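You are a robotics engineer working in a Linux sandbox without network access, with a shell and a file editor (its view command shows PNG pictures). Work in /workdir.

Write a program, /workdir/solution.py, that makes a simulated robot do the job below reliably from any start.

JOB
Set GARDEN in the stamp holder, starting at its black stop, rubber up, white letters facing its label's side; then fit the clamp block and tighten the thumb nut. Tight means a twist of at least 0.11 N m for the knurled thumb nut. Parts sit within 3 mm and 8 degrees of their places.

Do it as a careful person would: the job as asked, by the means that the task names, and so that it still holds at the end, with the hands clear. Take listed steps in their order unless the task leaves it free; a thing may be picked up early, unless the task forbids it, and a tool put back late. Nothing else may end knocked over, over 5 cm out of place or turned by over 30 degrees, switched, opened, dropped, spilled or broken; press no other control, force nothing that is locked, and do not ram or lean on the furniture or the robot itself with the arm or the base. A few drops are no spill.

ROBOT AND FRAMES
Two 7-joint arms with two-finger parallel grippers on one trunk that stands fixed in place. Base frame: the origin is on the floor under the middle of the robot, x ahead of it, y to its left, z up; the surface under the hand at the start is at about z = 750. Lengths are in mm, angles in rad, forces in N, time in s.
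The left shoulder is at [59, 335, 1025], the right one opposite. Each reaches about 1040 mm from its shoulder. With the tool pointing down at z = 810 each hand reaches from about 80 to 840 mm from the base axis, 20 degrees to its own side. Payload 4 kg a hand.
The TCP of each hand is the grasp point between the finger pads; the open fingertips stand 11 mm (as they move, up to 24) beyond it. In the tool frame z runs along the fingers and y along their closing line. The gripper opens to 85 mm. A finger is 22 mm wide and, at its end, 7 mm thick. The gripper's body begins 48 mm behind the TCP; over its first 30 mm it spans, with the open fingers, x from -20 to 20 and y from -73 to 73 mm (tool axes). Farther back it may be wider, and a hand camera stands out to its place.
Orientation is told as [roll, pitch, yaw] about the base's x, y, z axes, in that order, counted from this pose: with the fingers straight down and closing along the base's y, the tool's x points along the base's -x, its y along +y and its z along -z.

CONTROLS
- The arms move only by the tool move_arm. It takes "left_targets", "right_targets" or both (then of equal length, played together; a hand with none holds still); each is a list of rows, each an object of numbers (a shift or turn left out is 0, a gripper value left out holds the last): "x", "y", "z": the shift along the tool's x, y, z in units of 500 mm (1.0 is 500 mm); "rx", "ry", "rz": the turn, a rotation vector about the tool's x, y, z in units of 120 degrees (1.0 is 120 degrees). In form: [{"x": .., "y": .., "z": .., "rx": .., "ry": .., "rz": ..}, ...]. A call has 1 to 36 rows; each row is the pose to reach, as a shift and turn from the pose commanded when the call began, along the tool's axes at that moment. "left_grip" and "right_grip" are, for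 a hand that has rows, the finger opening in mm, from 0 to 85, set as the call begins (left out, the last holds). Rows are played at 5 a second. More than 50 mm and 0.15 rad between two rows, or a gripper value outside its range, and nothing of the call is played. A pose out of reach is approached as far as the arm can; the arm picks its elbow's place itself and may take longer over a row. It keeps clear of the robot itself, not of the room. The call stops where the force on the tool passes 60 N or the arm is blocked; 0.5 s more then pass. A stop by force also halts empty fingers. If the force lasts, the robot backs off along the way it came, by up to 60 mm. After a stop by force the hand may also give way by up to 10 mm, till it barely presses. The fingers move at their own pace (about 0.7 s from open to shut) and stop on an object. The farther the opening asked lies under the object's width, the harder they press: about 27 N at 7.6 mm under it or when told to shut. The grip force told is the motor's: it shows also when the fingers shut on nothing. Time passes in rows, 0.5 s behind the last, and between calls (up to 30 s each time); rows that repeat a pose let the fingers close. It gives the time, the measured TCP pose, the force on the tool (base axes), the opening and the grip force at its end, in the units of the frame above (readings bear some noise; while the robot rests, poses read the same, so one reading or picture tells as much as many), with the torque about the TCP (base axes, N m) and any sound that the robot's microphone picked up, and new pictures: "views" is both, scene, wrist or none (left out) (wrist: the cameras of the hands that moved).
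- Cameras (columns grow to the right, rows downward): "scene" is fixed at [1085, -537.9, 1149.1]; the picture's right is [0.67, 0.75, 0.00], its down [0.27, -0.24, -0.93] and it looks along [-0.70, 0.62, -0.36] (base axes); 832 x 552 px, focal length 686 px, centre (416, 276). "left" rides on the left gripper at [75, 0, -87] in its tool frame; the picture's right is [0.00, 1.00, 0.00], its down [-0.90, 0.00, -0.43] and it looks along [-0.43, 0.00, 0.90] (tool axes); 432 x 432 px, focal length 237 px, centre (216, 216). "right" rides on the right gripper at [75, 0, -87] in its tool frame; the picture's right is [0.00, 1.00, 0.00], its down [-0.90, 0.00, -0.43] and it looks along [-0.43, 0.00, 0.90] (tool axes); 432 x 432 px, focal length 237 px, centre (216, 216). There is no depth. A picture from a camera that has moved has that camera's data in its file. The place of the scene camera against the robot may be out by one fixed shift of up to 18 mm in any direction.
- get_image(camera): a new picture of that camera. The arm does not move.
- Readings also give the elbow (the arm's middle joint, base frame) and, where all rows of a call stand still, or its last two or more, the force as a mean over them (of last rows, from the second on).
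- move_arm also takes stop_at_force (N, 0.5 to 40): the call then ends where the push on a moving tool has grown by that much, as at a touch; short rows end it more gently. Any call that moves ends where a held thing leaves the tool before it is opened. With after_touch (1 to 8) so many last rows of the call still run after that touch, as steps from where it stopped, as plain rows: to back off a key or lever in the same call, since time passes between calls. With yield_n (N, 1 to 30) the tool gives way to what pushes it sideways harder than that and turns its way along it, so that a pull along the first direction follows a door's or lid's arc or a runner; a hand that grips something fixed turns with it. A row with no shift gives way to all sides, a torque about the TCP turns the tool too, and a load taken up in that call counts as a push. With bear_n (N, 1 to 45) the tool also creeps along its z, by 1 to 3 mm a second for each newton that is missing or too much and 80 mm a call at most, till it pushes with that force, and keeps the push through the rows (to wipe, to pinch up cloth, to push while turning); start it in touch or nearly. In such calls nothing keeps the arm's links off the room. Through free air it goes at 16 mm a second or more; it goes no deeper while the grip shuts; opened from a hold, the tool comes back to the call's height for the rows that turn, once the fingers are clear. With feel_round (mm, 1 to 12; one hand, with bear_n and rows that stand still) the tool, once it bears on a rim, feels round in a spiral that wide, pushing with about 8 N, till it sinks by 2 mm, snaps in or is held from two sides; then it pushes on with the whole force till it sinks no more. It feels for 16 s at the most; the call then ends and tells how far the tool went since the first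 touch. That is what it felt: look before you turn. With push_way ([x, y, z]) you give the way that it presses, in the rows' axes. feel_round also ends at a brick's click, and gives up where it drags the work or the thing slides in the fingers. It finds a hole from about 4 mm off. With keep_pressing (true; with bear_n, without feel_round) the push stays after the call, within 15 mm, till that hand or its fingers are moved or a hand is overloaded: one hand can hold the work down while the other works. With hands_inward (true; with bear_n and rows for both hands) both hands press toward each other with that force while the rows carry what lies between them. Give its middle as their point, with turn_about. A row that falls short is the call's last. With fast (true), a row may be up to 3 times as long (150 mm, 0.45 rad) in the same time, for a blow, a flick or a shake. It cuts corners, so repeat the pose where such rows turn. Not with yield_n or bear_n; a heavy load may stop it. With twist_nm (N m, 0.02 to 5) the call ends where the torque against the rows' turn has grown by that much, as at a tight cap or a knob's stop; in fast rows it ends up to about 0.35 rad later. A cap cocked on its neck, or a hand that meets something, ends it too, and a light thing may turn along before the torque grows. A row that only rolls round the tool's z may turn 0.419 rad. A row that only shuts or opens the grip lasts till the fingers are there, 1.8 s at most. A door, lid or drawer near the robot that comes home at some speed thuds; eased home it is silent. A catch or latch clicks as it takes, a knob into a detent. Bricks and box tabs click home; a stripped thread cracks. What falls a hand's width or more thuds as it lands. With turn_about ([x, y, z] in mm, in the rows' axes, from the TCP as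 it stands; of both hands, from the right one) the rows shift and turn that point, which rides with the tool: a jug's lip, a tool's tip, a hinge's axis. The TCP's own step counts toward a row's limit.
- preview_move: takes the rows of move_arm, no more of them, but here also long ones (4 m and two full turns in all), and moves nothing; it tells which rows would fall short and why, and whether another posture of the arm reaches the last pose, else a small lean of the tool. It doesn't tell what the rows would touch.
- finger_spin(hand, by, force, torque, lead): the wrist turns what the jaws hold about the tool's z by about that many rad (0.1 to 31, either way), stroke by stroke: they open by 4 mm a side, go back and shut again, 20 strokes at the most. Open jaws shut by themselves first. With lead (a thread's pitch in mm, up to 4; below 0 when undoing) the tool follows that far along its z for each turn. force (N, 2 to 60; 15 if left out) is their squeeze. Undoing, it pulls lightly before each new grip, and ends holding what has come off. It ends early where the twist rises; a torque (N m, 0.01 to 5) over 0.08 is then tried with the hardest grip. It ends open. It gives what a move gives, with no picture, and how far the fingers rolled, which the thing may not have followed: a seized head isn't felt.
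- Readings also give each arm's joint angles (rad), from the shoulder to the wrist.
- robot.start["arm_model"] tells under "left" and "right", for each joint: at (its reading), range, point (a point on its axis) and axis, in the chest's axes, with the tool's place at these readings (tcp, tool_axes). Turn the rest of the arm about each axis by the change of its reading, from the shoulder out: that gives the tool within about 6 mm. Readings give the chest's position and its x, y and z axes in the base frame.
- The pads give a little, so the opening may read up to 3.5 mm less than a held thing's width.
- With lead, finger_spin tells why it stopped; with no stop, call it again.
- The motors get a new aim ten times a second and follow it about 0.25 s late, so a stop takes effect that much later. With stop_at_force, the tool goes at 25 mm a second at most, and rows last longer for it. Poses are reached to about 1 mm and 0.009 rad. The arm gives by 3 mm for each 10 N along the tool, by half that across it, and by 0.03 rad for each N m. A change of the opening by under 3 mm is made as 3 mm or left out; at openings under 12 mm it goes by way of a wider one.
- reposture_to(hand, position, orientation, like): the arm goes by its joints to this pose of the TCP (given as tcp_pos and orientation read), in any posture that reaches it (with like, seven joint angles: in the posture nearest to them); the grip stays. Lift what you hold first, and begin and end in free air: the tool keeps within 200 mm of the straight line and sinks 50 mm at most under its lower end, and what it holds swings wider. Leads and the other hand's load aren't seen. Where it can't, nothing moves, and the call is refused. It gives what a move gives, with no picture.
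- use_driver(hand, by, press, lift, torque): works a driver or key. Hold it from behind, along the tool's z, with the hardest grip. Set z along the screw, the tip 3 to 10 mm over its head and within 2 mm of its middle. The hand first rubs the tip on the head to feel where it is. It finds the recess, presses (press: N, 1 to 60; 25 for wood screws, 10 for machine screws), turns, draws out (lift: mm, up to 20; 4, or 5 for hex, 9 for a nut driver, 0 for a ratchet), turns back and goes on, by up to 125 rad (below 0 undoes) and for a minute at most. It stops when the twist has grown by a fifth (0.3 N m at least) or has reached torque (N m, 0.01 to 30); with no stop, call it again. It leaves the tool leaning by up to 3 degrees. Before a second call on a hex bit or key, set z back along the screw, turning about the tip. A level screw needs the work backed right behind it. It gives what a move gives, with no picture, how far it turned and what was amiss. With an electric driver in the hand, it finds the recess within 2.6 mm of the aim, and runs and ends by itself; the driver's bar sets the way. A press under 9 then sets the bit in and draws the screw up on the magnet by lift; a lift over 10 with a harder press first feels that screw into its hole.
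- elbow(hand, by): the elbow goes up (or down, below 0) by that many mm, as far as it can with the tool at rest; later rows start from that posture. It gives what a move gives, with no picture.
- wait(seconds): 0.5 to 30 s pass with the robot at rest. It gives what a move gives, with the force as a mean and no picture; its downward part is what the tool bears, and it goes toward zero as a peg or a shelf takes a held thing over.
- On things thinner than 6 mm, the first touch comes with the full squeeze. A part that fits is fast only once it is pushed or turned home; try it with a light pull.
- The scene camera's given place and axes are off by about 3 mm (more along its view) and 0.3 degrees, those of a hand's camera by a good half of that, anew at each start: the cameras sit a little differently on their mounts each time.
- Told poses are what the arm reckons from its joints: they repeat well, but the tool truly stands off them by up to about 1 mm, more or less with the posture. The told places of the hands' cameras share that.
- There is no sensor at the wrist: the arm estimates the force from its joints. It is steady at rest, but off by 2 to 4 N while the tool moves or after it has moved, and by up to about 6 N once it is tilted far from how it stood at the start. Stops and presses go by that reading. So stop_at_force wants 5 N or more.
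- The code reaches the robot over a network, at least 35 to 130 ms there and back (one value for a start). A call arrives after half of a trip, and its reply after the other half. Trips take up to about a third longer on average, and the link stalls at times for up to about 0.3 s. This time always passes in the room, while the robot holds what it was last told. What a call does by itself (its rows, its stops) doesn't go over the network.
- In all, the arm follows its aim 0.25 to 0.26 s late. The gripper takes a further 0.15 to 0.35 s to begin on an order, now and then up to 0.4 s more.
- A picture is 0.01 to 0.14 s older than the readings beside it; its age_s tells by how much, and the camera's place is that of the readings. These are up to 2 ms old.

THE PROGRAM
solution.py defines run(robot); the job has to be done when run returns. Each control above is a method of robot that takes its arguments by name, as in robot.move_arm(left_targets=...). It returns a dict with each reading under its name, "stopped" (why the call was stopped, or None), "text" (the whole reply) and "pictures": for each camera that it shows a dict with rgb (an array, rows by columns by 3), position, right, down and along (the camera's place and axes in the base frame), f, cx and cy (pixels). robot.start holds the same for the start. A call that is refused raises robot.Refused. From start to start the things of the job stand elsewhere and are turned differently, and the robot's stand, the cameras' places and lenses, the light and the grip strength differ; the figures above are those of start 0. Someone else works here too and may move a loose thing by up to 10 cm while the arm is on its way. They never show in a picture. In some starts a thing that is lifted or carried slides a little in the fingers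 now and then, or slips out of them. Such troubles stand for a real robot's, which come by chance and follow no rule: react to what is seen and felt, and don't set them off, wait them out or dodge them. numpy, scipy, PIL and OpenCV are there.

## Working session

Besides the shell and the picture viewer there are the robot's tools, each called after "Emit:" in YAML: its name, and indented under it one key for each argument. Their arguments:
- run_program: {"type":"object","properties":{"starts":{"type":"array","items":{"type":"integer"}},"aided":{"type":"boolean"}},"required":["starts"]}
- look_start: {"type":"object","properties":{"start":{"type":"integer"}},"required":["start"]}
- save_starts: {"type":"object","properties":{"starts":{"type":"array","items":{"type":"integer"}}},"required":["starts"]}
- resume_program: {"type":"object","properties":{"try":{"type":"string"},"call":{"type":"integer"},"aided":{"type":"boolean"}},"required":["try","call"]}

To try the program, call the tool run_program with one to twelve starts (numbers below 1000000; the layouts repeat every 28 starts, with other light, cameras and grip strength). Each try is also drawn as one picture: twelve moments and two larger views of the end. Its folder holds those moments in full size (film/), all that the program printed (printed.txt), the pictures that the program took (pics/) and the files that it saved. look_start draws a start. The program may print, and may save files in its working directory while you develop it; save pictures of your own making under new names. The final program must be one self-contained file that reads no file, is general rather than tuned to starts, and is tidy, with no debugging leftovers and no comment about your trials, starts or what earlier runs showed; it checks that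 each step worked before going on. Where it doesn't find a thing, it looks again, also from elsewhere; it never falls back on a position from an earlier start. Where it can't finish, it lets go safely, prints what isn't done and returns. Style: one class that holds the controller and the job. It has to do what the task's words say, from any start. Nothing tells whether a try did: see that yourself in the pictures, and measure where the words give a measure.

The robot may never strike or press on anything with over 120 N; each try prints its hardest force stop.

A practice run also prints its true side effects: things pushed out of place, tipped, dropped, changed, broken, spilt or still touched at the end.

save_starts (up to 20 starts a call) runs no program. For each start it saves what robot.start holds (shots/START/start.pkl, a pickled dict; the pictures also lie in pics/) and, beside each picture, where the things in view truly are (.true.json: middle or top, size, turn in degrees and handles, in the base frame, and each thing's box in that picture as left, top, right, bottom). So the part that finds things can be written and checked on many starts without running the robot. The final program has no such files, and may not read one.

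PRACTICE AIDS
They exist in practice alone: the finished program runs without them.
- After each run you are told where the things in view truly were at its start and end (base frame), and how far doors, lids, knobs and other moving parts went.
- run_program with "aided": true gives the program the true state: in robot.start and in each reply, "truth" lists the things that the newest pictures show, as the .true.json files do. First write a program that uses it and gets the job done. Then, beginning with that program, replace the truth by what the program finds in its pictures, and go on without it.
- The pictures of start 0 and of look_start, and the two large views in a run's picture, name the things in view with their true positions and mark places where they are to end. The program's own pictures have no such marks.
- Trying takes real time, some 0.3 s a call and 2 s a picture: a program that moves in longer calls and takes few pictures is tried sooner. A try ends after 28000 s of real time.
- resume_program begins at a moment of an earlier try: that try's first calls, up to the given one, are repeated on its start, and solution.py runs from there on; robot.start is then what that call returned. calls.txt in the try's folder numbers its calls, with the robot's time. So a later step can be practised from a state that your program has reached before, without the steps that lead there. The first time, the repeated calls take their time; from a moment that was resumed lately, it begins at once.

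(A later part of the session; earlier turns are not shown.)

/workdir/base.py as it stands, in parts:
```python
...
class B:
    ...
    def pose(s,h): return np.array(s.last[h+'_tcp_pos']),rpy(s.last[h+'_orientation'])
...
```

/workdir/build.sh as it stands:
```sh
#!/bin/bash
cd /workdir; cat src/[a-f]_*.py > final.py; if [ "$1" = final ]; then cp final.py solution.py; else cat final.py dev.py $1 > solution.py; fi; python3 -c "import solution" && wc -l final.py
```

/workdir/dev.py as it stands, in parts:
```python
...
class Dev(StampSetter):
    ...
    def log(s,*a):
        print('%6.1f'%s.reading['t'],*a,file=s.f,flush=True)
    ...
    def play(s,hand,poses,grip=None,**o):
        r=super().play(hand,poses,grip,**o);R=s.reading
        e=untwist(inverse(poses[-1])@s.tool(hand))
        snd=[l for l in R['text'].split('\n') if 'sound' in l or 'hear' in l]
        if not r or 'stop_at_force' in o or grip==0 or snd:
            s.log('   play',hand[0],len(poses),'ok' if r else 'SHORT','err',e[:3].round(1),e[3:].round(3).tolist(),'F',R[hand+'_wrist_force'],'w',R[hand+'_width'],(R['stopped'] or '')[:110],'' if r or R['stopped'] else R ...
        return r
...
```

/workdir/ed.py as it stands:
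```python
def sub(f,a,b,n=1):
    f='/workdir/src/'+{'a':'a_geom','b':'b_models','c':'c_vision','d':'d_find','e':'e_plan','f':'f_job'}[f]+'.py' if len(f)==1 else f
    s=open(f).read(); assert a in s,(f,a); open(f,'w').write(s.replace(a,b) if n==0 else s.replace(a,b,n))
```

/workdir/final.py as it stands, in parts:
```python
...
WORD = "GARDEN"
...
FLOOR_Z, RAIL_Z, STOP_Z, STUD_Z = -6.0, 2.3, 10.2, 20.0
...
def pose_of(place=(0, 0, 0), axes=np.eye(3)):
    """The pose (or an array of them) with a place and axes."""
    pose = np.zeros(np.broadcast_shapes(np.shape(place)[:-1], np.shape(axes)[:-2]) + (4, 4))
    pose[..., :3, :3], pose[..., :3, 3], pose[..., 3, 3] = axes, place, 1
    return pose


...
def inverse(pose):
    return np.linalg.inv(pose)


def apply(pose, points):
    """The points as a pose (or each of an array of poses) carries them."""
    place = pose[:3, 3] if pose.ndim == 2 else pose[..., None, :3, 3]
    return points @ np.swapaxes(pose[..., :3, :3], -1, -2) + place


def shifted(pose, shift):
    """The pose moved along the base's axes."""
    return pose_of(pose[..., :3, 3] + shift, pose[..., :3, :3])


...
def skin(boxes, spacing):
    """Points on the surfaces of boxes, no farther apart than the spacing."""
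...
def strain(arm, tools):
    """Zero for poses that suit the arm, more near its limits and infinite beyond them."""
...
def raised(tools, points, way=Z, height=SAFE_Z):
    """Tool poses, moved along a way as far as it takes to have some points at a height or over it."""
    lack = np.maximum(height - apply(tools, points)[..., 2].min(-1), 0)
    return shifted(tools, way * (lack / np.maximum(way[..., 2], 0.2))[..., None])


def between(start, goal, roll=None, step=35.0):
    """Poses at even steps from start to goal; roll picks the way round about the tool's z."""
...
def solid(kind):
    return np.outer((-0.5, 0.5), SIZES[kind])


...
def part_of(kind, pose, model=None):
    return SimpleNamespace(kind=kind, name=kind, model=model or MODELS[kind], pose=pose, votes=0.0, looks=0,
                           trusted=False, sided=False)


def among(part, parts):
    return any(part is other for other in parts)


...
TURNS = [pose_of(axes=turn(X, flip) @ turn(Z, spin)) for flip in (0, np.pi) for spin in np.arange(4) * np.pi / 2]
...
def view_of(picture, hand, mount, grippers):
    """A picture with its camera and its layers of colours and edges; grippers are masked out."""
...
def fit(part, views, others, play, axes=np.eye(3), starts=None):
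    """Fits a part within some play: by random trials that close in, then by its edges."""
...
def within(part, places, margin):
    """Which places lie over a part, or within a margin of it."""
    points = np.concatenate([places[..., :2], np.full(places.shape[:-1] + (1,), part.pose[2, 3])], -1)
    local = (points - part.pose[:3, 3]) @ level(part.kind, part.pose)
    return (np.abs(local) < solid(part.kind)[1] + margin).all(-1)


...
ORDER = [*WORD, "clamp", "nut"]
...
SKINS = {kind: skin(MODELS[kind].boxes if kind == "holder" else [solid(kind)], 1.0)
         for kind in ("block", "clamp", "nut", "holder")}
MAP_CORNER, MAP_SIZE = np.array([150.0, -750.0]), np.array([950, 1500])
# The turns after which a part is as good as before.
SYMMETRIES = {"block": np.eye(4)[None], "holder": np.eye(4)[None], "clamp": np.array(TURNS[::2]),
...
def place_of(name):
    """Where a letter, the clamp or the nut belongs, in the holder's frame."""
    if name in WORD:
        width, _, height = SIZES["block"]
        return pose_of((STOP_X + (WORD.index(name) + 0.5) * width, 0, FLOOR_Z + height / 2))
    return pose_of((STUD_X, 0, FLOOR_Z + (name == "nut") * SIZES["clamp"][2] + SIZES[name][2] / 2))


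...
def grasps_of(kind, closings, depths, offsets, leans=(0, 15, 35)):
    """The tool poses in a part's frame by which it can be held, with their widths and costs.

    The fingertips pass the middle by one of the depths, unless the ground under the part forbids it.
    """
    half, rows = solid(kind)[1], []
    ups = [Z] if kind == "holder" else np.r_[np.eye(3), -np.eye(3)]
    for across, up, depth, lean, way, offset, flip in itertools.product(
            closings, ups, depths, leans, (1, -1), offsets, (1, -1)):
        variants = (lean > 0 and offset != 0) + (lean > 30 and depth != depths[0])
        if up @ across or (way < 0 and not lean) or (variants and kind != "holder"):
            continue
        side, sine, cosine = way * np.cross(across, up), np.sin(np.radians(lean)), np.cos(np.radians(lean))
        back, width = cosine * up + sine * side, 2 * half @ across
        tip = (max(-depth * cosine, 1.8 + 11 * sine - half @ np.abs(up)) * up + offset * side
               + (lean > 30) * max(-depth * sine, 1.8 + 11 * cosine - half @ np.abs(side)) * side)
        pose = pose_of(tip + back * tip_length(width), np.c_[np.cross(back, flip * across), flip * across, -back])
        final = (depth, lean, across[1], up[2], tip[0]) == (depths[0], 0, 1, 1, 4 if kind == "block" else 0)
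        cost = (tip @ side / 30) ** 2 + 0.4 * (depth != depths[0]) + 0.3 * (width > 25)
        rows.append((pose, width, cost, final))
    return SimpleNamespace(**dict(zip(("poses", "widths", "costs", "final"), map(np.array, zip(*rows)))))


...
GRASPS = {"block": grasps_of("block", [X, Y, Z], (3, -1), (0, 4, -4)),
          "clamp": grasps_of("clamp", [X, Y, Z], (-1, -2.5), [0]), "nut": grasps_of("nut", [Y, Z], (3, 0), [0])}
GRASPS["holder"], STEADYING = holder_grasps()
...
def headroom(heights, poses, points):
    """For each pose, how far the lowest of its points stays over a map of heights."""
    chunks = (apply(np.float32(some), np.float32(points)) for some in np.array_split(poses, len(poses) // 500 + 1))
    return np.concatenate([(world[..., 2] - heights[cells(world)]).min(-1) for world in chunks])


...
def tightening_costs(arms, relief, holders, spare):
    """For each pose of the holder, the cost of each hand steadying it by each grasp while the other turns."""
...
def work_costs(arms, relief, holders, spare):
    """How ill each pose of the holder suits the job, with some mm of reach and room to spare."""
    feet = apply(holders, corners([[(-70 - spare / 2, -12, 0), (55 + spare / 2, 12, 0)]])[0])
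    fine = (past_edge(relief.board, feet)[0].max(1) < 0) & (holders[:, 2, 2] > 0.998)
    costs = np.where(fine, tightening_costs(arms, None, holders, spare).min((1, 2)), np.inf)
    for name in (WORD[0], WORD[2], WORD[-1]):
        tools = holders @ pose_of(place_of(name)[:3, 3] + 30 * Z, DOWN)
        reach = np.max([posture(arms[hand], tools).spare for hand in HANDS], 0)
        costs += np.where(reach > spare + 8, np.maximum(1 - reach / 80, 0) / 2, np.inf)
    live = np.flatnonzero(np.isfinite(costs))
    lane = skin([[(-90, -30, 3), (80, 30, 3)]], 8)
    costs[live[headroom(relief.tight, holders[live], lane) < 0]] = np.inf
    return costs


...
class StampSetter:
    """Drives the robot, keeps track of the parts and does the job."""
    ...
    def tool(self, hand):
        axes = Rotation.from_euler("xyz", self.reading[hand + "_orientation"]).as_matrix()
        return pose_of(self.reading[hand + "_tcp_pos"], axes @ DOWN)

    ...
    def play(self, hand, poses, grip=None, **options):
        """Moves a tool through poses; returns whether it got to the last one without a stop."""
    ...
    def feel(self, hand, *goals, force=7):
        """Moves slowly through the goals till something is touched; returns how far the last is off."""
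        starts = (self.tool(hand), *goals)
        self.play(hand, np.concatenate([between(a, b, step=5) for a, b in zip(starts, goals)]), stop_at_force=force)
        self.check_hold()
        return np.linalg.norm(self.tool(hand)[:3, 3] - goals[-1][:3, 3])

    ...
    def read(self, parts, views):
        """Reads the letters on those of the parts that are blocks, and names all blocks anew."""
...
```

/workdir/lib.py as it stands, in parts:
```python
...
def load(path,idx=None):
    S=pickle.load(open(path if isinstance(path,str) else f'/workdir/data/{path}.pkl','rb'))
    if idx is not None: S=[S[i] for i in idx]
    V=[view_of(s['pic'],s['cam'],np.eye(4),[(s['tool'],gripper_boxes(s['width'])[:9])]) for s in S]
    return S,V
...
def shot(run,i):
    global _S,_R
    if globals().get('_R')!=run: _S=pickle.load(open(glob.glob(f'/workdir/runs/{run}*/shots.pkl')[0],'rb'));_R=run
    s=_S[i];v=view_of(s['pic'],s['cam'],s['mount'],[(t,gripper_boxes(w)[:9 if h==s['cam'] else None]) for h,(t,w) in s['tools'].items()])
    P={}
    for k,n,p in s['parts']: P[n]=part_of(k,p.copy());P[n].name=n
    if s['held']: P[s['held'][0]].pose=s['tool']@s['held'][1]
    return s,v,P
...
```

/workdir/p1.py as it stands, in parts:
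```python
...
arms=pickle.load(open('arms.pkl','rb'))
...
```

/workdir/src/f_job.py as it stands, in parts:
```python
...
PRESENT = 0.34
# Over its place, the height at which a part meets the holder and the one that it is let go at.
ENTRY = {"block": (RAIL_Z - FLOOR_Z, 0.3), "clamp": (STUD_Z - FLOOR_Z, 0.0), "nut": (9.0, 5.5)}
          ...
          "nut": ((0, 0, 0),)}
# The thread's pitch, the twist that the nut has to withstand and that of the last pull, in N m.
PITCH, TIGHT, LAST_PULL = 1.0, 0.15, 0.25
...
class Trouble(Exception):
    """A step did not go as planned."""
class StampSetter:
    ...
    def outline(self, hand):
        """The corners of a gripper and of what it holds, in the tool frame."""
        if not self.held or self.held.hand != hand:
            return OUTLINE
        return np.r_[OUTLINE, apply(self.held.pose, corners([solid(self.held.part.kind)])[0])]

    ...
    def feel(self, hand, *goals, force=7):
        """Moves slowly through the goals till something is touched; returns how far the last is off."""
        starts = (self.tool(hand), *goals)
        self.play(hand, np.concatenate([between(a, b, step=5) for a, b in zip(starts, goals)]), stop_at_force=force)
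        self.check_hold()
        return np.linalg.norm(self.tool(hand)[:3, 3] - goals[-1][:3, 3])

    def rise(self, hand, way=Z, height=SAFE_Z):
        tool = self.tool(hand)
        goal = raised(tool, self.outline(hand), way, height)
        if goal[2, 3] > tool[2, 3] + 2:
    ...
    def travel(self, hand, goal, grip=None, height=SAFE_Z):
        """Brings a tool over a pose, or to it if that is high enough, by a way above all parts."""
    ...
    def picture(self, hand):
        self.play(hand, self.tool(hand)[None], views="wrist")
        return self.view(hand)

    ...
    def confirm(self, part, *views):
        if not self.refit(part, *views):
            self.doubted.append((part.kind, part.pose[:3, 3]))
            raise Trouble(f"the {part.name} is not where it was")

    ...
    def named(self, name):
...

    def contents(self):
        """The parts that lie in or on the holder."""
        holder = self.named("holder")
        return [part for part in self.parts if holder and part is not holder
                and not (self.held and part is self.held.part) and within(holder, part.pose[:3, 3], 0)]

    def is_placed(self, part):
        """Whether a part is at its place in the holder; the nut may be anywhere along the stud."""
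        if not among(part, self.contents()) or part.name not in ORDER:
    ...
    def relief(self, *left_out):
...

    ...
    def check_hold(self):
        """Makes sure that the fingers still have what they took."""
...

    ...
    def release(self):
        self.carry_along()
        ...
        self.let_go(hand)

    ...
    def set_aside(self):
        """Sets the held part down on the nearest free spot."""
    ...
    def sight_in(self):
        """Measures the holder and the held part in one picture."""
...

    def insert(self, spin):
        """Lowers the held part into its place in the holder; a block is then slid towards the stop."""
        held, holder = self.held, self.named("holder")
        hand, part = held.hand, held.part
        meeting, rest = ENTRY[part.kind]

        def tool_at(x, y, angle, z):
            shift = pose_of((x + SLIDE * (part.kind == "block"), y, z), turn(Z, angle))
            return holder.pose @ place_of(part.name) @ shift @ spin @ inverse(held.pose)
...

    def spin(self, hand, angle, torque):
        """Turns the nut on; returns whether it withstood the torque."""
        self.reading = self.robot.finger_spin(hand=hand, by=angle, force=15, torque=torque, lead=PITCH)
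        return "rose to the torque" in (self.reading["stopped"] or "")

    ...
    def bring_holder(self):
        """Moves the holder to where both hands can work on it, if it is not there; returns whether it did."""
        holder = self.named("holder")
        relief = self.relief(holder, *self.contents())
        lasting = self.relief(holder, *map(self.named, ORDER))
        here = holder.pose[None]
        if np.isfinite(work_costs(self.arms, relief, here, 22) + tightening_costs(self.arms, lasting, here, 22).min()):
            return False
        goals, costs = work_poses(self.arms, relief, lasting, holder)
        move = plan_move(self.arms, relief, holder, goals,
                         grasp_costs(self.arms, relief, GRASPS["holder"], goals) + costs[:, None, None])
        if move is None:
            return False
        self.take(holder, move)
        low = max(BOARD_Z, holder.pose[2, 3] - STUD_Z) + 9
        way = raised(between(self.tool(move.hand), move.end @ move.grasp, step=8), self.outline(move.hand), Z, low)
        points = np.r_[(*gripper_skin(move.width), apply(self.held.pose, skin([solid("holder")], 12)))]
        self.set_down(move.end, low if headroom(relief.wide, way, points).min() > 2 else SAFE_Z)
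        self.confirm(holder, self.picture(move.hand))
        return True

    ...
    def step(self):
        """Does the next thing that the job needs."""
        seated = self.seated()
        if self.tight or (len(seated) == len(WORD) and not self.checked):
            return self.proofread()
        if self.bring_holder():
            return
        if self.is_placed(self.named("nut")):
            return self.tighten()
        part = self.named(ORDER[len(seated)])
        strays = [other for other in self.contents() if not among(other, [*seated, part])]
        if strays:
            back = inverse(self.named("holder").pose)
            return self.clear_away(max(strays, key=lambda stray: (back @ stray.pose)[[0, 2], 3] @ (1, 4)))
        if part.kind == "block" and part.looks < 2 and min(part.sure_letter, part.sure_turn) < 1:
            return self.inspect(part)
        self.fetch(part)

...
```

```bash
cd /workdir && cat > x0.py <<'E'

np.set_printoptions(precision=2, suppress=True, linewidth=200)
def tr(s,names):
    out=[]
    for t in s.reading.get('truth',[]):
        if any(n in t['name'] for n in names): out.append('%s %s y%s t%s'%(t['name'][:9],t['centre'],t['yaw'],t['tilt']))
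    return '; '.join(out)
def mk(robot):
    s=StampSetter.__new__(StampSetter);s.robot=robot;s.reading=robot.start;s.held=None;s.parked=set();return s
def txt(s): return ' | '.join(l[:200] for l in s.reading['text'].split('\n') if not l.startswith(('left','right','chest','t:')))
E
cat > x1.py <<'E'
def run(robot):
    s=mk(robot);h='left';T0=s.tool(h);z0=T0[2,3]-28.5
    def see(tag):
        s.play(h,s.tool(h)[None],views='wrist');print('  ',tag,tr(s,['letter n','holder','clamp']))
    see('start')
    for off in ((0,0),(1.2,0),(0,-1.2),(-1,1)):
        T=T0@pose_of((*off,0));s.play(h,between(s.tool(h),T,step=5));s.play(h,T[None])
        for i in range(4):
            g=s.feel(h,shifted(s.tool(h),(z0-s.tool(h)[2,3])*Z));print(off,'gap %.1f'%g,end=' ')
            if g<3: print();break
            t=s.reading['t'];s.play(h,s.tool(h)[None].repeat(2,0),bear_n=6,feel_round=2.5)
            print('-> %.1f'%(s.tool(h)[2,3]-z0),(inverse(T0)@s.tool(h))[:2,3],'%.0fs'%(s.reading['t']-t),s.reading[h+'_wrist_force'],txt(s))
        see('down')
        s.play(h,between(s.tool(h),shifted(s.tool(h),(T0[2,3]+2-s.tool(h)[2,3])*Z),step=4))
    see('end')
E
./build.sh "x0.py x1.py"
```

```text
1615 final.py
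```

Emit:
resume_program:
  try: "021_start1"
  call: 172
  aided: true

```text
start 1: the program ran to its end; ended at 434 s after 30 calls; force stops 0; side effects: letter clamp is still touched; picture: runs/023_start1/film.png
truly, at the start (base frame, mm): stamp holder middle [537.0, 75.0, 779.0], turned -125.0 degrees; letter g block middle [558.0, -112.0, 775.0], turned 178.0 degrees; letter a block middle [629.0, -97.0, 775.0], turned -35.0 degrees; letter r block middle [673.0, 268.0, 775.0], turned -13.0 degrees; letter d block middle [486.0, -48.0, 775.0], turned -153.0 degrees; letter e block middle [745.0, 169.0, 760.0], turned -89.0 degrees; letter n block middle [621.0, 320.0, 775.0], turned -46.0 degrees; clamp block middle [723.0, 6.0, 766.0], turned 152.0 degrees; knurled thumb nut middle [522.0, 265.0, 765.0], turned 24.0 degrees; letter o block middle [596.0, -138.0, 775.0], turned -84.0 degrees; green craft board middle [600.0, 33.0, 754.0], turned -88.0 degrees; letter t block middle [663.0, -205.0, 775.0], turned -81.0 degrees; letter s block middle [581.0, 267.0, 775.0], turned -84.0 degrees
truly, at the end (base frame, mm): stamp holder middle [536.0, 77.0, 779.0], turned -126.0 degrees; letter g block middle [583.0, 142.0, 789.0], turned -126.0 degrees; letter a block middle [572.0, 126.0, 789.0], turned -126.0 degrees; letter r block middle [560.0, 110.0, 789.0], turned -126.0 degrees; letter d block middle [548.0, 94.0, 789.0], turned -126.0 degrees; letter e block middle [536.0, 78.0, 789.0], turned -126.0 degrees; letter n block middle [524.0, 62.0, 789.0], turned -126.0 degrees; clamp block middle [499.0, 26.0, 809.0], turned 54.0 degrees; knurled thumb nut middle [522.0, 265.0, 765.0], turned 24.0 degrees; green craft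 board middle [600.0, 33.0, 754.0], turned -88.0 degrees; letter o block middle [596.0, -138.0, 775.0], turned -84.0 degrees; letter s block middle [581.0, 267.0, 775.0], turned -84.0 degrees; letter t block middle [663.0, -205.0, 775.0], turned -81.0 degrees; curl of backing paper middle [816.0, 112.0, 753.0], its own corners [[845.0, 122.0, 750.0], [797.0, 85.0, 750.0], [797.0, 85.0, 756.0], [845.0, 122.0, 756.0]], 77% lying open; bead page marker middle [842.0, 29.0, 755.0], turned to 0.4 degrees (shut -100.0, open 100.0); bead page marker middle [843.0, 12.0, 755.0], turned to 0.4 degrees (shut -100.0, open 100.0)
truly, parts that move: bead page marker turns from -100 (shut) to 100 (open) degrees: 0.4 at the start, 0.4 to 0.4 on the way, 0.4 at the end; bead page marker turns from -100 (shut) to 100 (open) degrees: 0.4 at the start, 0.4 to 0.4 on the way, 0.4 at the end; bead page marker turns from -100 (shut) to 100 (open) degrees: 0.4 at the start, 0.4 to 0.4 on the way, 0.4 at the end
   start stamp hol [538.0, 77.0, 779.0] y-125.0 t0; letter n  [526.0, 61.0, 789.0] y-125.0 t0; clamp blo [500.0, 24.0, 808.0] y55.0 t0
(0, 0) gap 1.9 
   down stamp hol [538.0, 77.0, 779.0] y-125.0 t0; letter n  [526.0, 61.0, 789.0] y-125.0 t0; clamp blo [501.0, 24.0, 782.0] y55.0 t0
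(1.2, 0) gap 18.7 -> 1.9 [-0.76 -0.4 ] 6s [0.3, -0.1, 0.5] the left tool went since the first touch: [1.4, 1.1, -16.9] | stopped in row 2 (left hand): it sank and bears again, or is held from two sides; the commanded pose is now the measured one
(1.2, 0) gap 1.9 
   down stamp hol [538.0, 76.0, 779.0] y-125.0 t0; letter n  [526.0, 60.0, 789.0] y-125.0 t0; clamp blo [501.0, 24.0, 782.0] y55.0 t0
(0, -1.2) gap 1.7 
   down stamp hol [538.0, 76.0, 779.0] y-125.0 t0; letter n  [526.0, 60.0, 789.0] y-125.0 t0; clamp blo [501.0, 24.0, 782.0] y54.0 t0
(-1, 1) gap 27.8 -> 18.7 [-0.72  0.77] 3s [-1.4, 0.2, 1.9] the left tool went since the first touch: [0.0, -0.1, -9.0] | stopped in row 2 (left hand): it sank and bears again, or is held from two sides; the commanded pose is now the measured one
(-1, 1) gap 18.7 -> 9.7 [0.74 2.2 ] 4s [-1.8, -0.3, 0.3] the left tool went since the first touch: [-2.2, -0.4, -9.0] | stopped in row 2 (left hand): it sank and bears again, or is held from two sides; the commanded pose is now the measured one
(-1, 1) gap 9.7 -> 1.5 [-0.87  1.88] 6s [-0.5, -1.0, 2.2] the left tool went since the first touch: [1.5, 1.1, -8.0] | stopped in row 2 (left hand): it sank and bears again, or is held from two sides; the commanded pose is now the measured one
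(-1, 1) gap 1.5 
   down stamp hol [537.0, 77.0, 779.0] y-126.0 t0; letter n  [525.0, 61.0, 789.0] y-126.0 t0; clamp blo [500.0, 26.0, 781.0] y54.0 t0
   end stamp hol [536.0, 77.0, 779.0] y-126.0 t0; letter n  [524.0, 62.0, 789.0] y-126.0 t0; clamp blo [499.0, 26.0, 809.0] y54.0 t0
```

```bash
cd /workdir && export OMP_NUM_THREADS=1 && cat > p8.py <<'E'
from lib import *
import re
rows=[]
D=[]
for f in sorted(glob.glob('runs/02[01]_*/log.txt')):
  run=f.split('/')[1];L=open(f).read();last=None
  for i,n in re.findall(r'refit holder shot (\d+).*\n.*inhand (\w+)',L):
    global_=None
    import lib
    if last is None: lib._S=pickle.load(open(f'runs/{run}/shots.pkl','rb'));lib._R=run
    s,v,P=shot(run,int(i));v.free[:]=1;first=last!=(n,int(i)-1);last=(n,int(i))
    D.append((run,int(i),n,first,s,P))
pickle.dump(D,open('data/inhand.pk','wb'));print(len(D))
E
python3 p8.py; cat > p9.py <<'E'
from lib import *
D=pickle.load(open('data/inhand.pk','rb'))
plays=[eval(a) for a in sys.argv[1:]]
R=[]
for run,i,n,first,s,P in D:
    if not first: continue
    v=view_of(s['pic'],s['cam'],s['mount'],[]);v.free[:]=1;row=[]
    t=np.array(s['truth'][n]['centre'])+(0,0,0.3);A=s['tool'][:3,:3]
    row.append((P[n].pose[:3,3]-t)@A)
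    for pl in plays:
        p=part_of(P[n].kind,P[n].pose.copy());fit(p,[v],[q for q in P.values() if q is not P[n]],pl,A);row.append((p.pose[:3,3]-t)@A)
    R.append((P[n].kind,row))
    if abs(np.array(row)[:,2]).max()>1.8: print(run,i,n,*np.round(row,1))
for k in ('block','clamp','nut'):
    a=np.array([r for kk,r in R if kk==k]);print(k,len(a),'mean',*a.mean(0),'sd',*a.std(0))
E
python3 p9.py "IN_FINGERS" "(2,1,3,.1,1,.1)" "(2,.6,2,.1,.6,.1)"
```

```text
200
020_start0 14 G [-1.8  0.2  0.8] [-2.3  0.1  1.1] [-3.1  0.2  2.7] [-3.   0.2  2.4]
020_start0 23 R [-1.7  0.  -0.3] [-1.3 -0.   0.1] [-2.4 -0.1  2. ] [-2.1 -0.   1.5]
020_start0 27 D [-2.   0.2  0.1] [-2.2 -0.1  0.5] [-2.8 -0.   1.8] [-2.8  0.   1.7]
020_start14 11 G [-0.5 -0.   0.3] [-0.8  0.5  0.6] [-1.5  0.5  2.1] [-1.4  0.4  1.9]
020_start14 34 R [-1.1 -0.1  0.5] [-1.2  0.3  0.8] [-1.7  0.3  1.9] [-1.8  0.2  2. ]
020_start14 40 D [-1.4 -0.8 -0.8] [-0.9 -0.4 -0.4] [-2.5 -0.4  2. ] [-2.5 -0.5  1.9]
020_start21 20 A [0.7 0.  0.5] [-0.2  0.1  0.7] [-0.8  0.   1.8] [-0.9  0.   1.8]
020_start21 24 R [1.7 0.5 0.3] [1.  0.6 0.5] [-1.2  0.5  2.7] [-1.   0.5  2.4]
020_start21 28 D [-0.9 -0.2  0.4] [-1.3  0.2  0.7] [-2.3  0.2  2.7] [-2.2  0.1  2.6]
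020_start21 51 N [-1.2 -0.4  0.4] [-0.4 -0.2  0.7] [-1.5 -0.1  2.7] [-1.4 -0.3  2.4]
020_start8 15 G [0.  0.2 0.3] [-0.9 -0.5  0.5] [-1.7 -0.4  2. ] [-1.9 -0.1  2.4]
020_start8 20 A [ 0.4 -0.6  0.5] [-0.1 -1.   0.9] [-0.8 -1.   2.5] [-0.9 -0.9  2.6]
020_start8 39 R [-0.2  0.1 -0.3] [-0.4 -0.6 -0. ] [-1.5 -0.5  1.9] [-1.4 -0.2  1.8]
020_start8 43 D [-1.1 -0.6  0.1] [-0.7 -1.   0.5] [-2.  -0.9  3. ] [-1.6 -0.8  2.3]
021_start1 11 G [ 0.3 -0.5  0.8] [-0.4  0.2  0.9] [-1.1  0.1  2.4] [-0.8 -0.2  2. ]
021_start1 15 A [ 0.2 -0.1 -2.4] [ 1.2 -0.3 -2.1] [-0.9 -0.1  2.1] [-0.7 -0.1  1.8]
021_start1 29 E [ 0.5 -0.1 -3.6] [ 1.4 -1.1 -3.2] [-1.  -0.9  1.2] [ 0.5 -0.4 -1.5]
021_start1 33 N [0.5 0.3 0.3] [-0.9 -0.4  0.6] [-1.5 -0.3  1.9] [-1.5 -0.2  1.8]
021_start1 67 clamp [-0.1 -0.3  1.8] [-0.5  0.6  1.5] [-0.3  0.6  1. ] [-0.3  0.4  1. ]
021_start19 13 G [-0.5  0.3  0.3] [-1.3  0.2  0.7] [-2.2  0.3  2.6] [-2.1  0.3  2.4]
021_start19 36 R [0.  0.  0.3] [-0.6 -0.2  0.6] [-1.3 -0.3  2. ] [-1.3 -0.2  2. ]
021_start19 50 N [-0.2  0.3 -3.3] [ 1.4  0.2 -3. ] [-0.2  0.1 -0.2] [ 1.   0.2 -3. ]
021_start26 18 A [-0.8  0.2 -0.1] [-0.3 -0.1  0.1] [-0.8 -0.1  2. ] [-0.7 -0.1  1.7]
021_start26 26 D [-1.4  0.3  0.4] [-1.6 -0.4  0.9] [-2.4 -0.3  2.7] [-1.  -0.1  0.9]
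021_start26 31 E [ 0.  -0.3 -0.6] [ 1.  -0.3 -0.5] [ 0.9 -0.3 -0.3] [-0.4 -0.5  1.9]
021_start26 77 nut [-0.2 -0.6  0.6] [0.3 0.  1. ] [-0.1  0.   1.9] [-0.1 -0.1  1.9]
021_start3 69 E [-1.7 -0.1 -0.5] [ 0.8 -0.5 -0.3] [-0.3 -0.4  1.9] [-0.2 -0.3  1.7]
021_start3 73 N [-1.  -0.6  0.4] [-1.4 -0.8  0.6] [-2.1 -0.9  2. ] [-2.  -0.8  1.8]
021_start5 16 A [-0.1  0.5  0.4] [0.8 0.1 0.9] [0.  0.2 2.8] [0.  0.3 2.7]
021_start5 20 R [-0.9 -0.6 -0.6] [-1.  -0.5  0. ] [-2.3 -0.5  2.6] [-2.1 -0.5  2.3]
021_start5 24 D [-1.   0.6  0. ] [0.6 0.2 0.2] [-0.2  0.2  2.4] [-0.1  0.3  2. ]
021_start5 28 E [ 0.4 -0.3  0.4] [-0.7 -0.   0.8] [-1.7  0.1  2.7] [-1.3 -0.1  2. ]
021_start8 15 G [ 0.2 -0.1  0. ] [-0.7 -0.8  0.2] [-1.7 -0.9  2.1] [-1.9 -0.4  2.2]
021_start8 28 D [-0.7 -0.5  0.5] [-0.5 -1.1  0.8] [-1.4 -1.1  2.5] [-0.9 -0.9  1.7]
block 66 mean [-0.44 -0.05 -0.07] [-0.43 -0.21  0.2 ] [-1.16 -0.2   1.66] [-1.06 -0.14  1.42] sd [0.88 0.36 0.79] [0.87 0.46 0.77] [0.86 0.45 0.72] [0.85 0.38 0.88]
clamp 11 mean [-0.02 -0.17  0.18] [-0.06 -0.14  0.28] [-0.15 -0.14  0.53] [-0.14 -0.15  0.58] sd [0.67 0.25 0.74] [0.75 0.5  0.63] [0.77 0.5  0.63] [0.78 0.39 0.62]
nut 14 mean [-0.24 -0.02 -0.05] [0.03 0.09 0.07] [-0.14  0.1   0.42] [-0.14  0.06  0.4 ] sd [0.67 0.38 0.52] [0.51 0.66 0.45] [0.55 0.66 0.52] [0.52 0.57 0.49]
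```

```bash
cd /workdir && export OMP_NUM_THREADS=1 && cp -r src bak/src_021 && python3 - <<'E'
from ed import *
s=open('src/f_job.py').read()
a=s.index('# Over its place, the height');b=s.index("# The thread's pitch")
s=s[:a]+'''# Over its place, the height at which a part meets the holder and the one that it is lowered to,
# and by how much it may stop short of that without having caught on an edge.
ENTRY = {"block": (RAIL_Z - FLOOR_Z, 0.3, 4.8), "clamp": (STUD_Z - FLOOR_Z, 0.0, 4.8), "nut": (9.0, 2.0, 5.6)}
# A block goes in this far from its place and is slid a little farther; the last one closes up the row.
SLIDE, OVERRUN, LAST_OVERRUN = 6.0, 0.9, 2.4
'''+s[b:]
a=s.index('    def insert(self');b=s.index('    def spin(self')
s=s[:a]+'''    def lower(self, hand, height, short):
        """Lowers a tool to a height, feeling round wherever the held part catches; returns what it lacks."""
        gap = np.inf
        for _ in range(5):
            tool = self.tool(hand)
            before, gap = gap, self.feel(hand, shifted(tool, (height - tool[2, 3]) * Z))
            if gap < short or gap > before - 1.5:
                break
            self.play(hand, np.array([self.tool(hand)] * 2), bear_n=6, feel_round=3)
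        return gap

    def insert(self, spin):
        """Puts the held part into its place: a block is slid towards the stop, the nut is started."""
        held, holder = self.held, self.named("holder")
        hand, part = held.hand, held.part
        meeting, rest, short = ENTRY[part.kind]

        def part_at(z, x=SLIDE * (part.kind == "block")):
            return holder.pose @ place_of(part.name) @ pose_of((x, 0, z)) @ spin

        def tool_at(z):
            return part_at(z) @ inverse(held.pose)

        over = raised(tool_at(rest), self.outline(hand))
        aside = over @ pose_of(-(solid(part.kind)[1, 0] + 22) * X)
        self.travel(hand, aside if np.isfinite(strain(self.arms[hand], aside)) else over)
        self.sight_in()
        self.travel(hand, tool_at(rest))
        if self.feel(hand, tool_at(meeting + 4)) > 3:
            raise Trouble("something lies on the holder")
        self.sight_in()
        self.feel(hand, tool_at(meeting + 3.5))
        gap = self.lower(hand, tool_at(rest)[2, 3], short)
        if gap > short + 4 * (part.kind == "nut"):
            raise Trouble(f"the {part.name} does not go in")
        if part.kind == "block":
            tool, along = self.tool(hand), holder.pose[:3, 0]
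            way = (tool - tool_at(rest))[:3, 3] @ along + SLIDE + (LAST_OVERRUN if part.name == WORD[-1] else OVERRUN)
            self.feel(hand, shifted(tool, -way * along))
        elif part.kind == "nut" and gap < 2.6:
            # The thread takes the nut from one face only; from the other it slides down the stud.
            self.set_aside()
            part.pose, part.sided = part.pose @ TURNS[4], True
            return
        elif part.kind == "nut":
            self.play(hand, shifted(self.tool(hand), -Z)[None])
            self.spin(hand, 7, 0.05)
        self.release()
        part.pose, self.checked = part_at(5 * (part.kind == "nut"), 0), False
        view = self.picture(hand)
        self.confirm(holder, view)
        self.confirm(part, view)
        part.trusted = self.is_placed(part)

'''+s[b:]
open('src/f_job.py','w').write(s)
sub('f','''        self.check_hold()
        return np.linalg.norm(self.tool(hand)[:3, 3] - goals[-1][:3, 3])
''','''        self.check_hold()
        lack = (self.tool(hand) - goals[-1])[:3, 3]
        if np.linalg.norm(lack) > 1.8 and not self.reading["stopped"]:
            self.play(hand, shifted(self.tool(hand), lack)[None])
        return np.linalg.norm(lack)
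''')
sub('f','"""Moves slowly through the goals till something is touched; returns how far the last is off."""','"""Moves slowly through the goals till a touch, and eases off; returns how far the last is off."""')
sub('e','1.8 + 11 * sine','1.3 + 11 * sine');sub('e','1.8 + 11 * cosine','1.3 + 11 * cosine')
sub('e','grasps_of("nut", [Y, Z], (3, 0), [0])','grasps_of("nut", [Y, Z], (3.8, 0), [0])')
sub('f','''        if np.isfinite(work_costs(self.arms, relief, here, 22) + tightening_costs(self.arms, lasting, here, 22).min()):''','''        if np.isfinite(work_costs(self.arms, lasting, here, 22) + tightening_costs(self.arms, lasting, here, 22).min()):''')
sub('f','''        strays = [other for other in self.contents() if not among(other, [*seated, part])]
        if strays:
            back = inverse(self.named("holder").pose)
''','''        holder = self.named("holder")
        strays = [other for other in self.parts if not among(other, [holder, *seated, part])
                  and (within(holder, other.pose[:3, 3], 0) or (other.name in ORDER and in_lane(holder, other)))]
        if strays:
            back = inverse(holder.pose)
''')
sub('e','''    lane = skin([[(-90, -30, 3), (80, 30, 3)]], 8)
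    costs[live[headroom(relief.tight, holders[live], lane) < 0]] = np.inf
    return costs
''','''    costs[live[headroom(relief.tight, holders[live], skin([LANE], 8)) < 0]] = np.inf
    return costs


def in_lane(holder, part):
    points = apply(inverse(holder.pose) @ part.pose, SKINS[part.kind])
    return ((points > LANE[0]) & (points < LANE[1])).all(1).any()
''')
sub('e','''# The turns after which''','''# The room that the fingers need along the holder, in its frame.
LANE = (-90, -30, 3), (80, 30, 40)
# The turns after which''')
sub('dev.py',"if not r or 'stop_at_force' in o","if not r or 'bear_n' in o or 'stop_at_force' in o")
E
./build.sh && python3 p1.py | cut -c1-200
```

```text
1630 final.py
{'block': (288, np.int64(2)), 'clamp': (192, np.int64(2)), 'nut': (128, np.int64(2)), 'holder': (192, np.int64(2))} 8 [528, 394]
0 H[ 679. -134.]38>[631. -89.]83 r0 x0 c1.8 n591 G:l15/15r0.0 A:l0/0r0.0 R:r0.0 D:r0.1 E:l0/0r0.0 N:r0.0 cl:r0.0 nu:r0.0 18s
1 G:l0.3 A:r0.8 R:l0.0 D:l0.0 E:l15/15r55/35l0.0 N:l0.0 cl:l23/35l-0.0 nu:l0.1 8s
2 H[624.  99.]-175>[602. 100.]-115 l0 x0 c1.7 n584 G:l0.3 A:l0.7 R:l0.1 D:l0.1 E:l0.2 N:l0.0 cl:l0.1 nu:l-0.0 7s
3 H[701. -49.]-17>[657. -51.]-77 l15 x-0 c2.3 n577 G:l0.0 A:l0.8 R:l15/15r35/55r0.2 D:r27/35r0.1 E:l0/0r0.0 N:l0/0r0.0 cl:l0/0r-0.0 nu:r0.1 24s
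4 H[ 665. -108.]92>[652. -84.]100 r0 x0 c1.3 n598 G:r0.3 A:l0/0r0.0 R:l15/15r0.0 D:r0.1 E:l0/0r0.0 N:r0.0 cl:l0.3 nu:r0.0 16s
5 G:r15/15l0.0 A:l0.3 R:l0.4 D:l0.5 E:l0.3 N:r15/15r35/55r0.2 cl:r0.1 nu:r0.3 10s
6 G:r1.3 A:r0.5 R:r0.2 D:r0.1 E:r0.2 N:l0/0r0.0 cl:r0.1 nu:r0.4 4s
7 G:l0/0r0.0 A:l0.6 R:l15/15r0.2 D:r0.4 E:l0.1 N:l0/0r35/55l0.0 cl:l0.0 nu:l-0.0 14s
8 H[ 707. -108.]175>[657. -89.]108 r15 x0 c2.2 n600 G:r0.1 A:l15/15r0.0 R:r0.4 D:r0.1 E:r0.3 N:r0.3 cl:l35/55r0.0 nu:r15/15l55/35r-0.0 13s
9 H[751. 171.]-100>[638. 120.]-108 l0 x0 c2.5 n600 G:l0.0 A:l0.9 R:r0/0l0.0 D:r0/0l0.0 E:l0.7 N:l15/15l0.0 cl:l0.6 nu:l0.0 15s
10 G:r15/15l0.0 A:l0.4 R:r15/15l0.0 D:r1.4 E:l0.3 N:l15/15l0.5 cl:r0.2 nu:r0.3 9s
11 H[746. 217.]166>[694. 224.]84 l15 x0 c2.6 n600 G:l0.6 A:l0.0 R:l0.0 D:r15/15l0.0 E:l0.0 N:l35/35l0.0 cl:r15/15l0.0 nu:l0.0 14s
12 G:r0.3 A:r0.6 R:r0.0 D:l10/15r0.0 E:r0.2 N:r0.0 cl:r0.7 nu:r0.0 4s
13 H[628. -89.]57>[626. -86.]80 r0 x0 c0.8 n600 G:r0.6 A:l0/0r0.0 R:r0.1 D:r0/0r35/55r0.0 E:r0.5 N:l0.6 cl:r0.2 nu:r-0.0 17s
14 G:l0.0 A:l0.3 R:l0.2 D:r15/15r35/55l0.3 E:l0.4 N:l0.8 cl:l8/15r0.4 nu:r0.4 8s
15 H[721. -62.]173>[615. -90.]106 r15 x-12 c3.6 n328 G:r1.2 A:l15/15r0.5 R:l15/15r0.6 D:r0.0 E:l35/35r55/35r1.0 N:l0.6 cl:l0.2 nu:r-0.0 13s
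16 H[620.  53.]8>[656.  48.]60 l0 x-12 c2.5 n588 G:l15/15r35/55l0.0 A:l0.0 R:l0.0 D:l0.3 E:l0.0 N:l0.0 cl:r31/35l0.1 nu:l0.2 14s
17 H[712. 114.]-53>[660.  46.]-90 l15 x-0 c2.2 n600 G:r15/15l35/55l0.0 A:l0.0 R:l0.0 D:r0/0l0.0 E:r0/0l0.1 N:l0.8 cl:r29/35r0.3 nu:r0.3 22s
18 G:l0.1 A:l0.0 R:l15/15l0.0 D:l0.5 E:l0/0l0.0 N:l0.0 cl:l0.2 nu:l0.0 7s
19 H[637. -37.]50>[634. -36.]80 r0 x0 c1.0 n592 G:r0.2 A:l0.8 R:l0/0r0.0 D:r0/0l35/55r0.1 E:r0.0 N:r0.1 cl:l0.1 nu:l0.1 18s
20 H[ 699. -130.]-56>[ 676. -147.]-78 r0 x0 c1.2 n600 G:r0.0 A:r0.4 R:r0.0 D:r0.0 E:l0/0r55/35r0.0 N:r0.5 cl:r0.1 nu:r0.0 14s
21 H[684. -22.]86>[655. -54.]86 r15 x-0 c1.7 n511 G:r0.7 A:l15/15r0.0 R:r0.0 D:r0.1 E:r0.4 N:r0.6 cl:l0.3 nu:l15/15l55/35l0.4 11s
22 H[648. 100.]-13>[607. 130.]-88 l0 x0 c2.2 n600 G:r0/0r35/55l0.0 A:l0.0 R:r0/0l0.0 D:l0.6 E:l0.0 N:l0.0 cl:r0.3 nu:l0.1 14s
23 H[619. 133.]179>[546.  65.]127 l0 x0 c2.3 n586 G:r0.0 A:l0.3 R:r0.0 D:r0/0l35/55r0.0 E:l0.3 N:r0.3 cl:r0.3 nu:r0.3 15s
24 H[685. 142.]-170>[645. 108.]-110 l0 x0 c2.0 n600 G:l0.0 A:l0.5 R:l0.2 D:l0.3 E:l0.1 N:l0.4 cl:l0.1 nu:l0.1 8s
25 H[726.  -8.]17>[659. -44.]84 r15 x-0 c2.6 n596 G:r0.9 A:r0.0 R:r0.4 D:r0/0l35/55r0.0 E:l15/15r0.1 N:l0.6 cl:r0.7 nu:r0.7 16s
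26 H[ 731. -116.]93>[636.   4.]94 r35 x10 c4.4 n596 G:r0.7 A:l1.5 R:r0.0 D:r0.0 E:l0.2 N:l0.1 cl:l0.0 nu:l0.1 7s
27 H[697. 160.]56>[673. 152.]78 l0 x0 c1.1 n600 G:r0/0l0.0 A:l0.0 R:l0.0 D:l0.0 E:l0.1 N:l0.2 cl:l22/35l-0.0 nu:l0.0 12s
```

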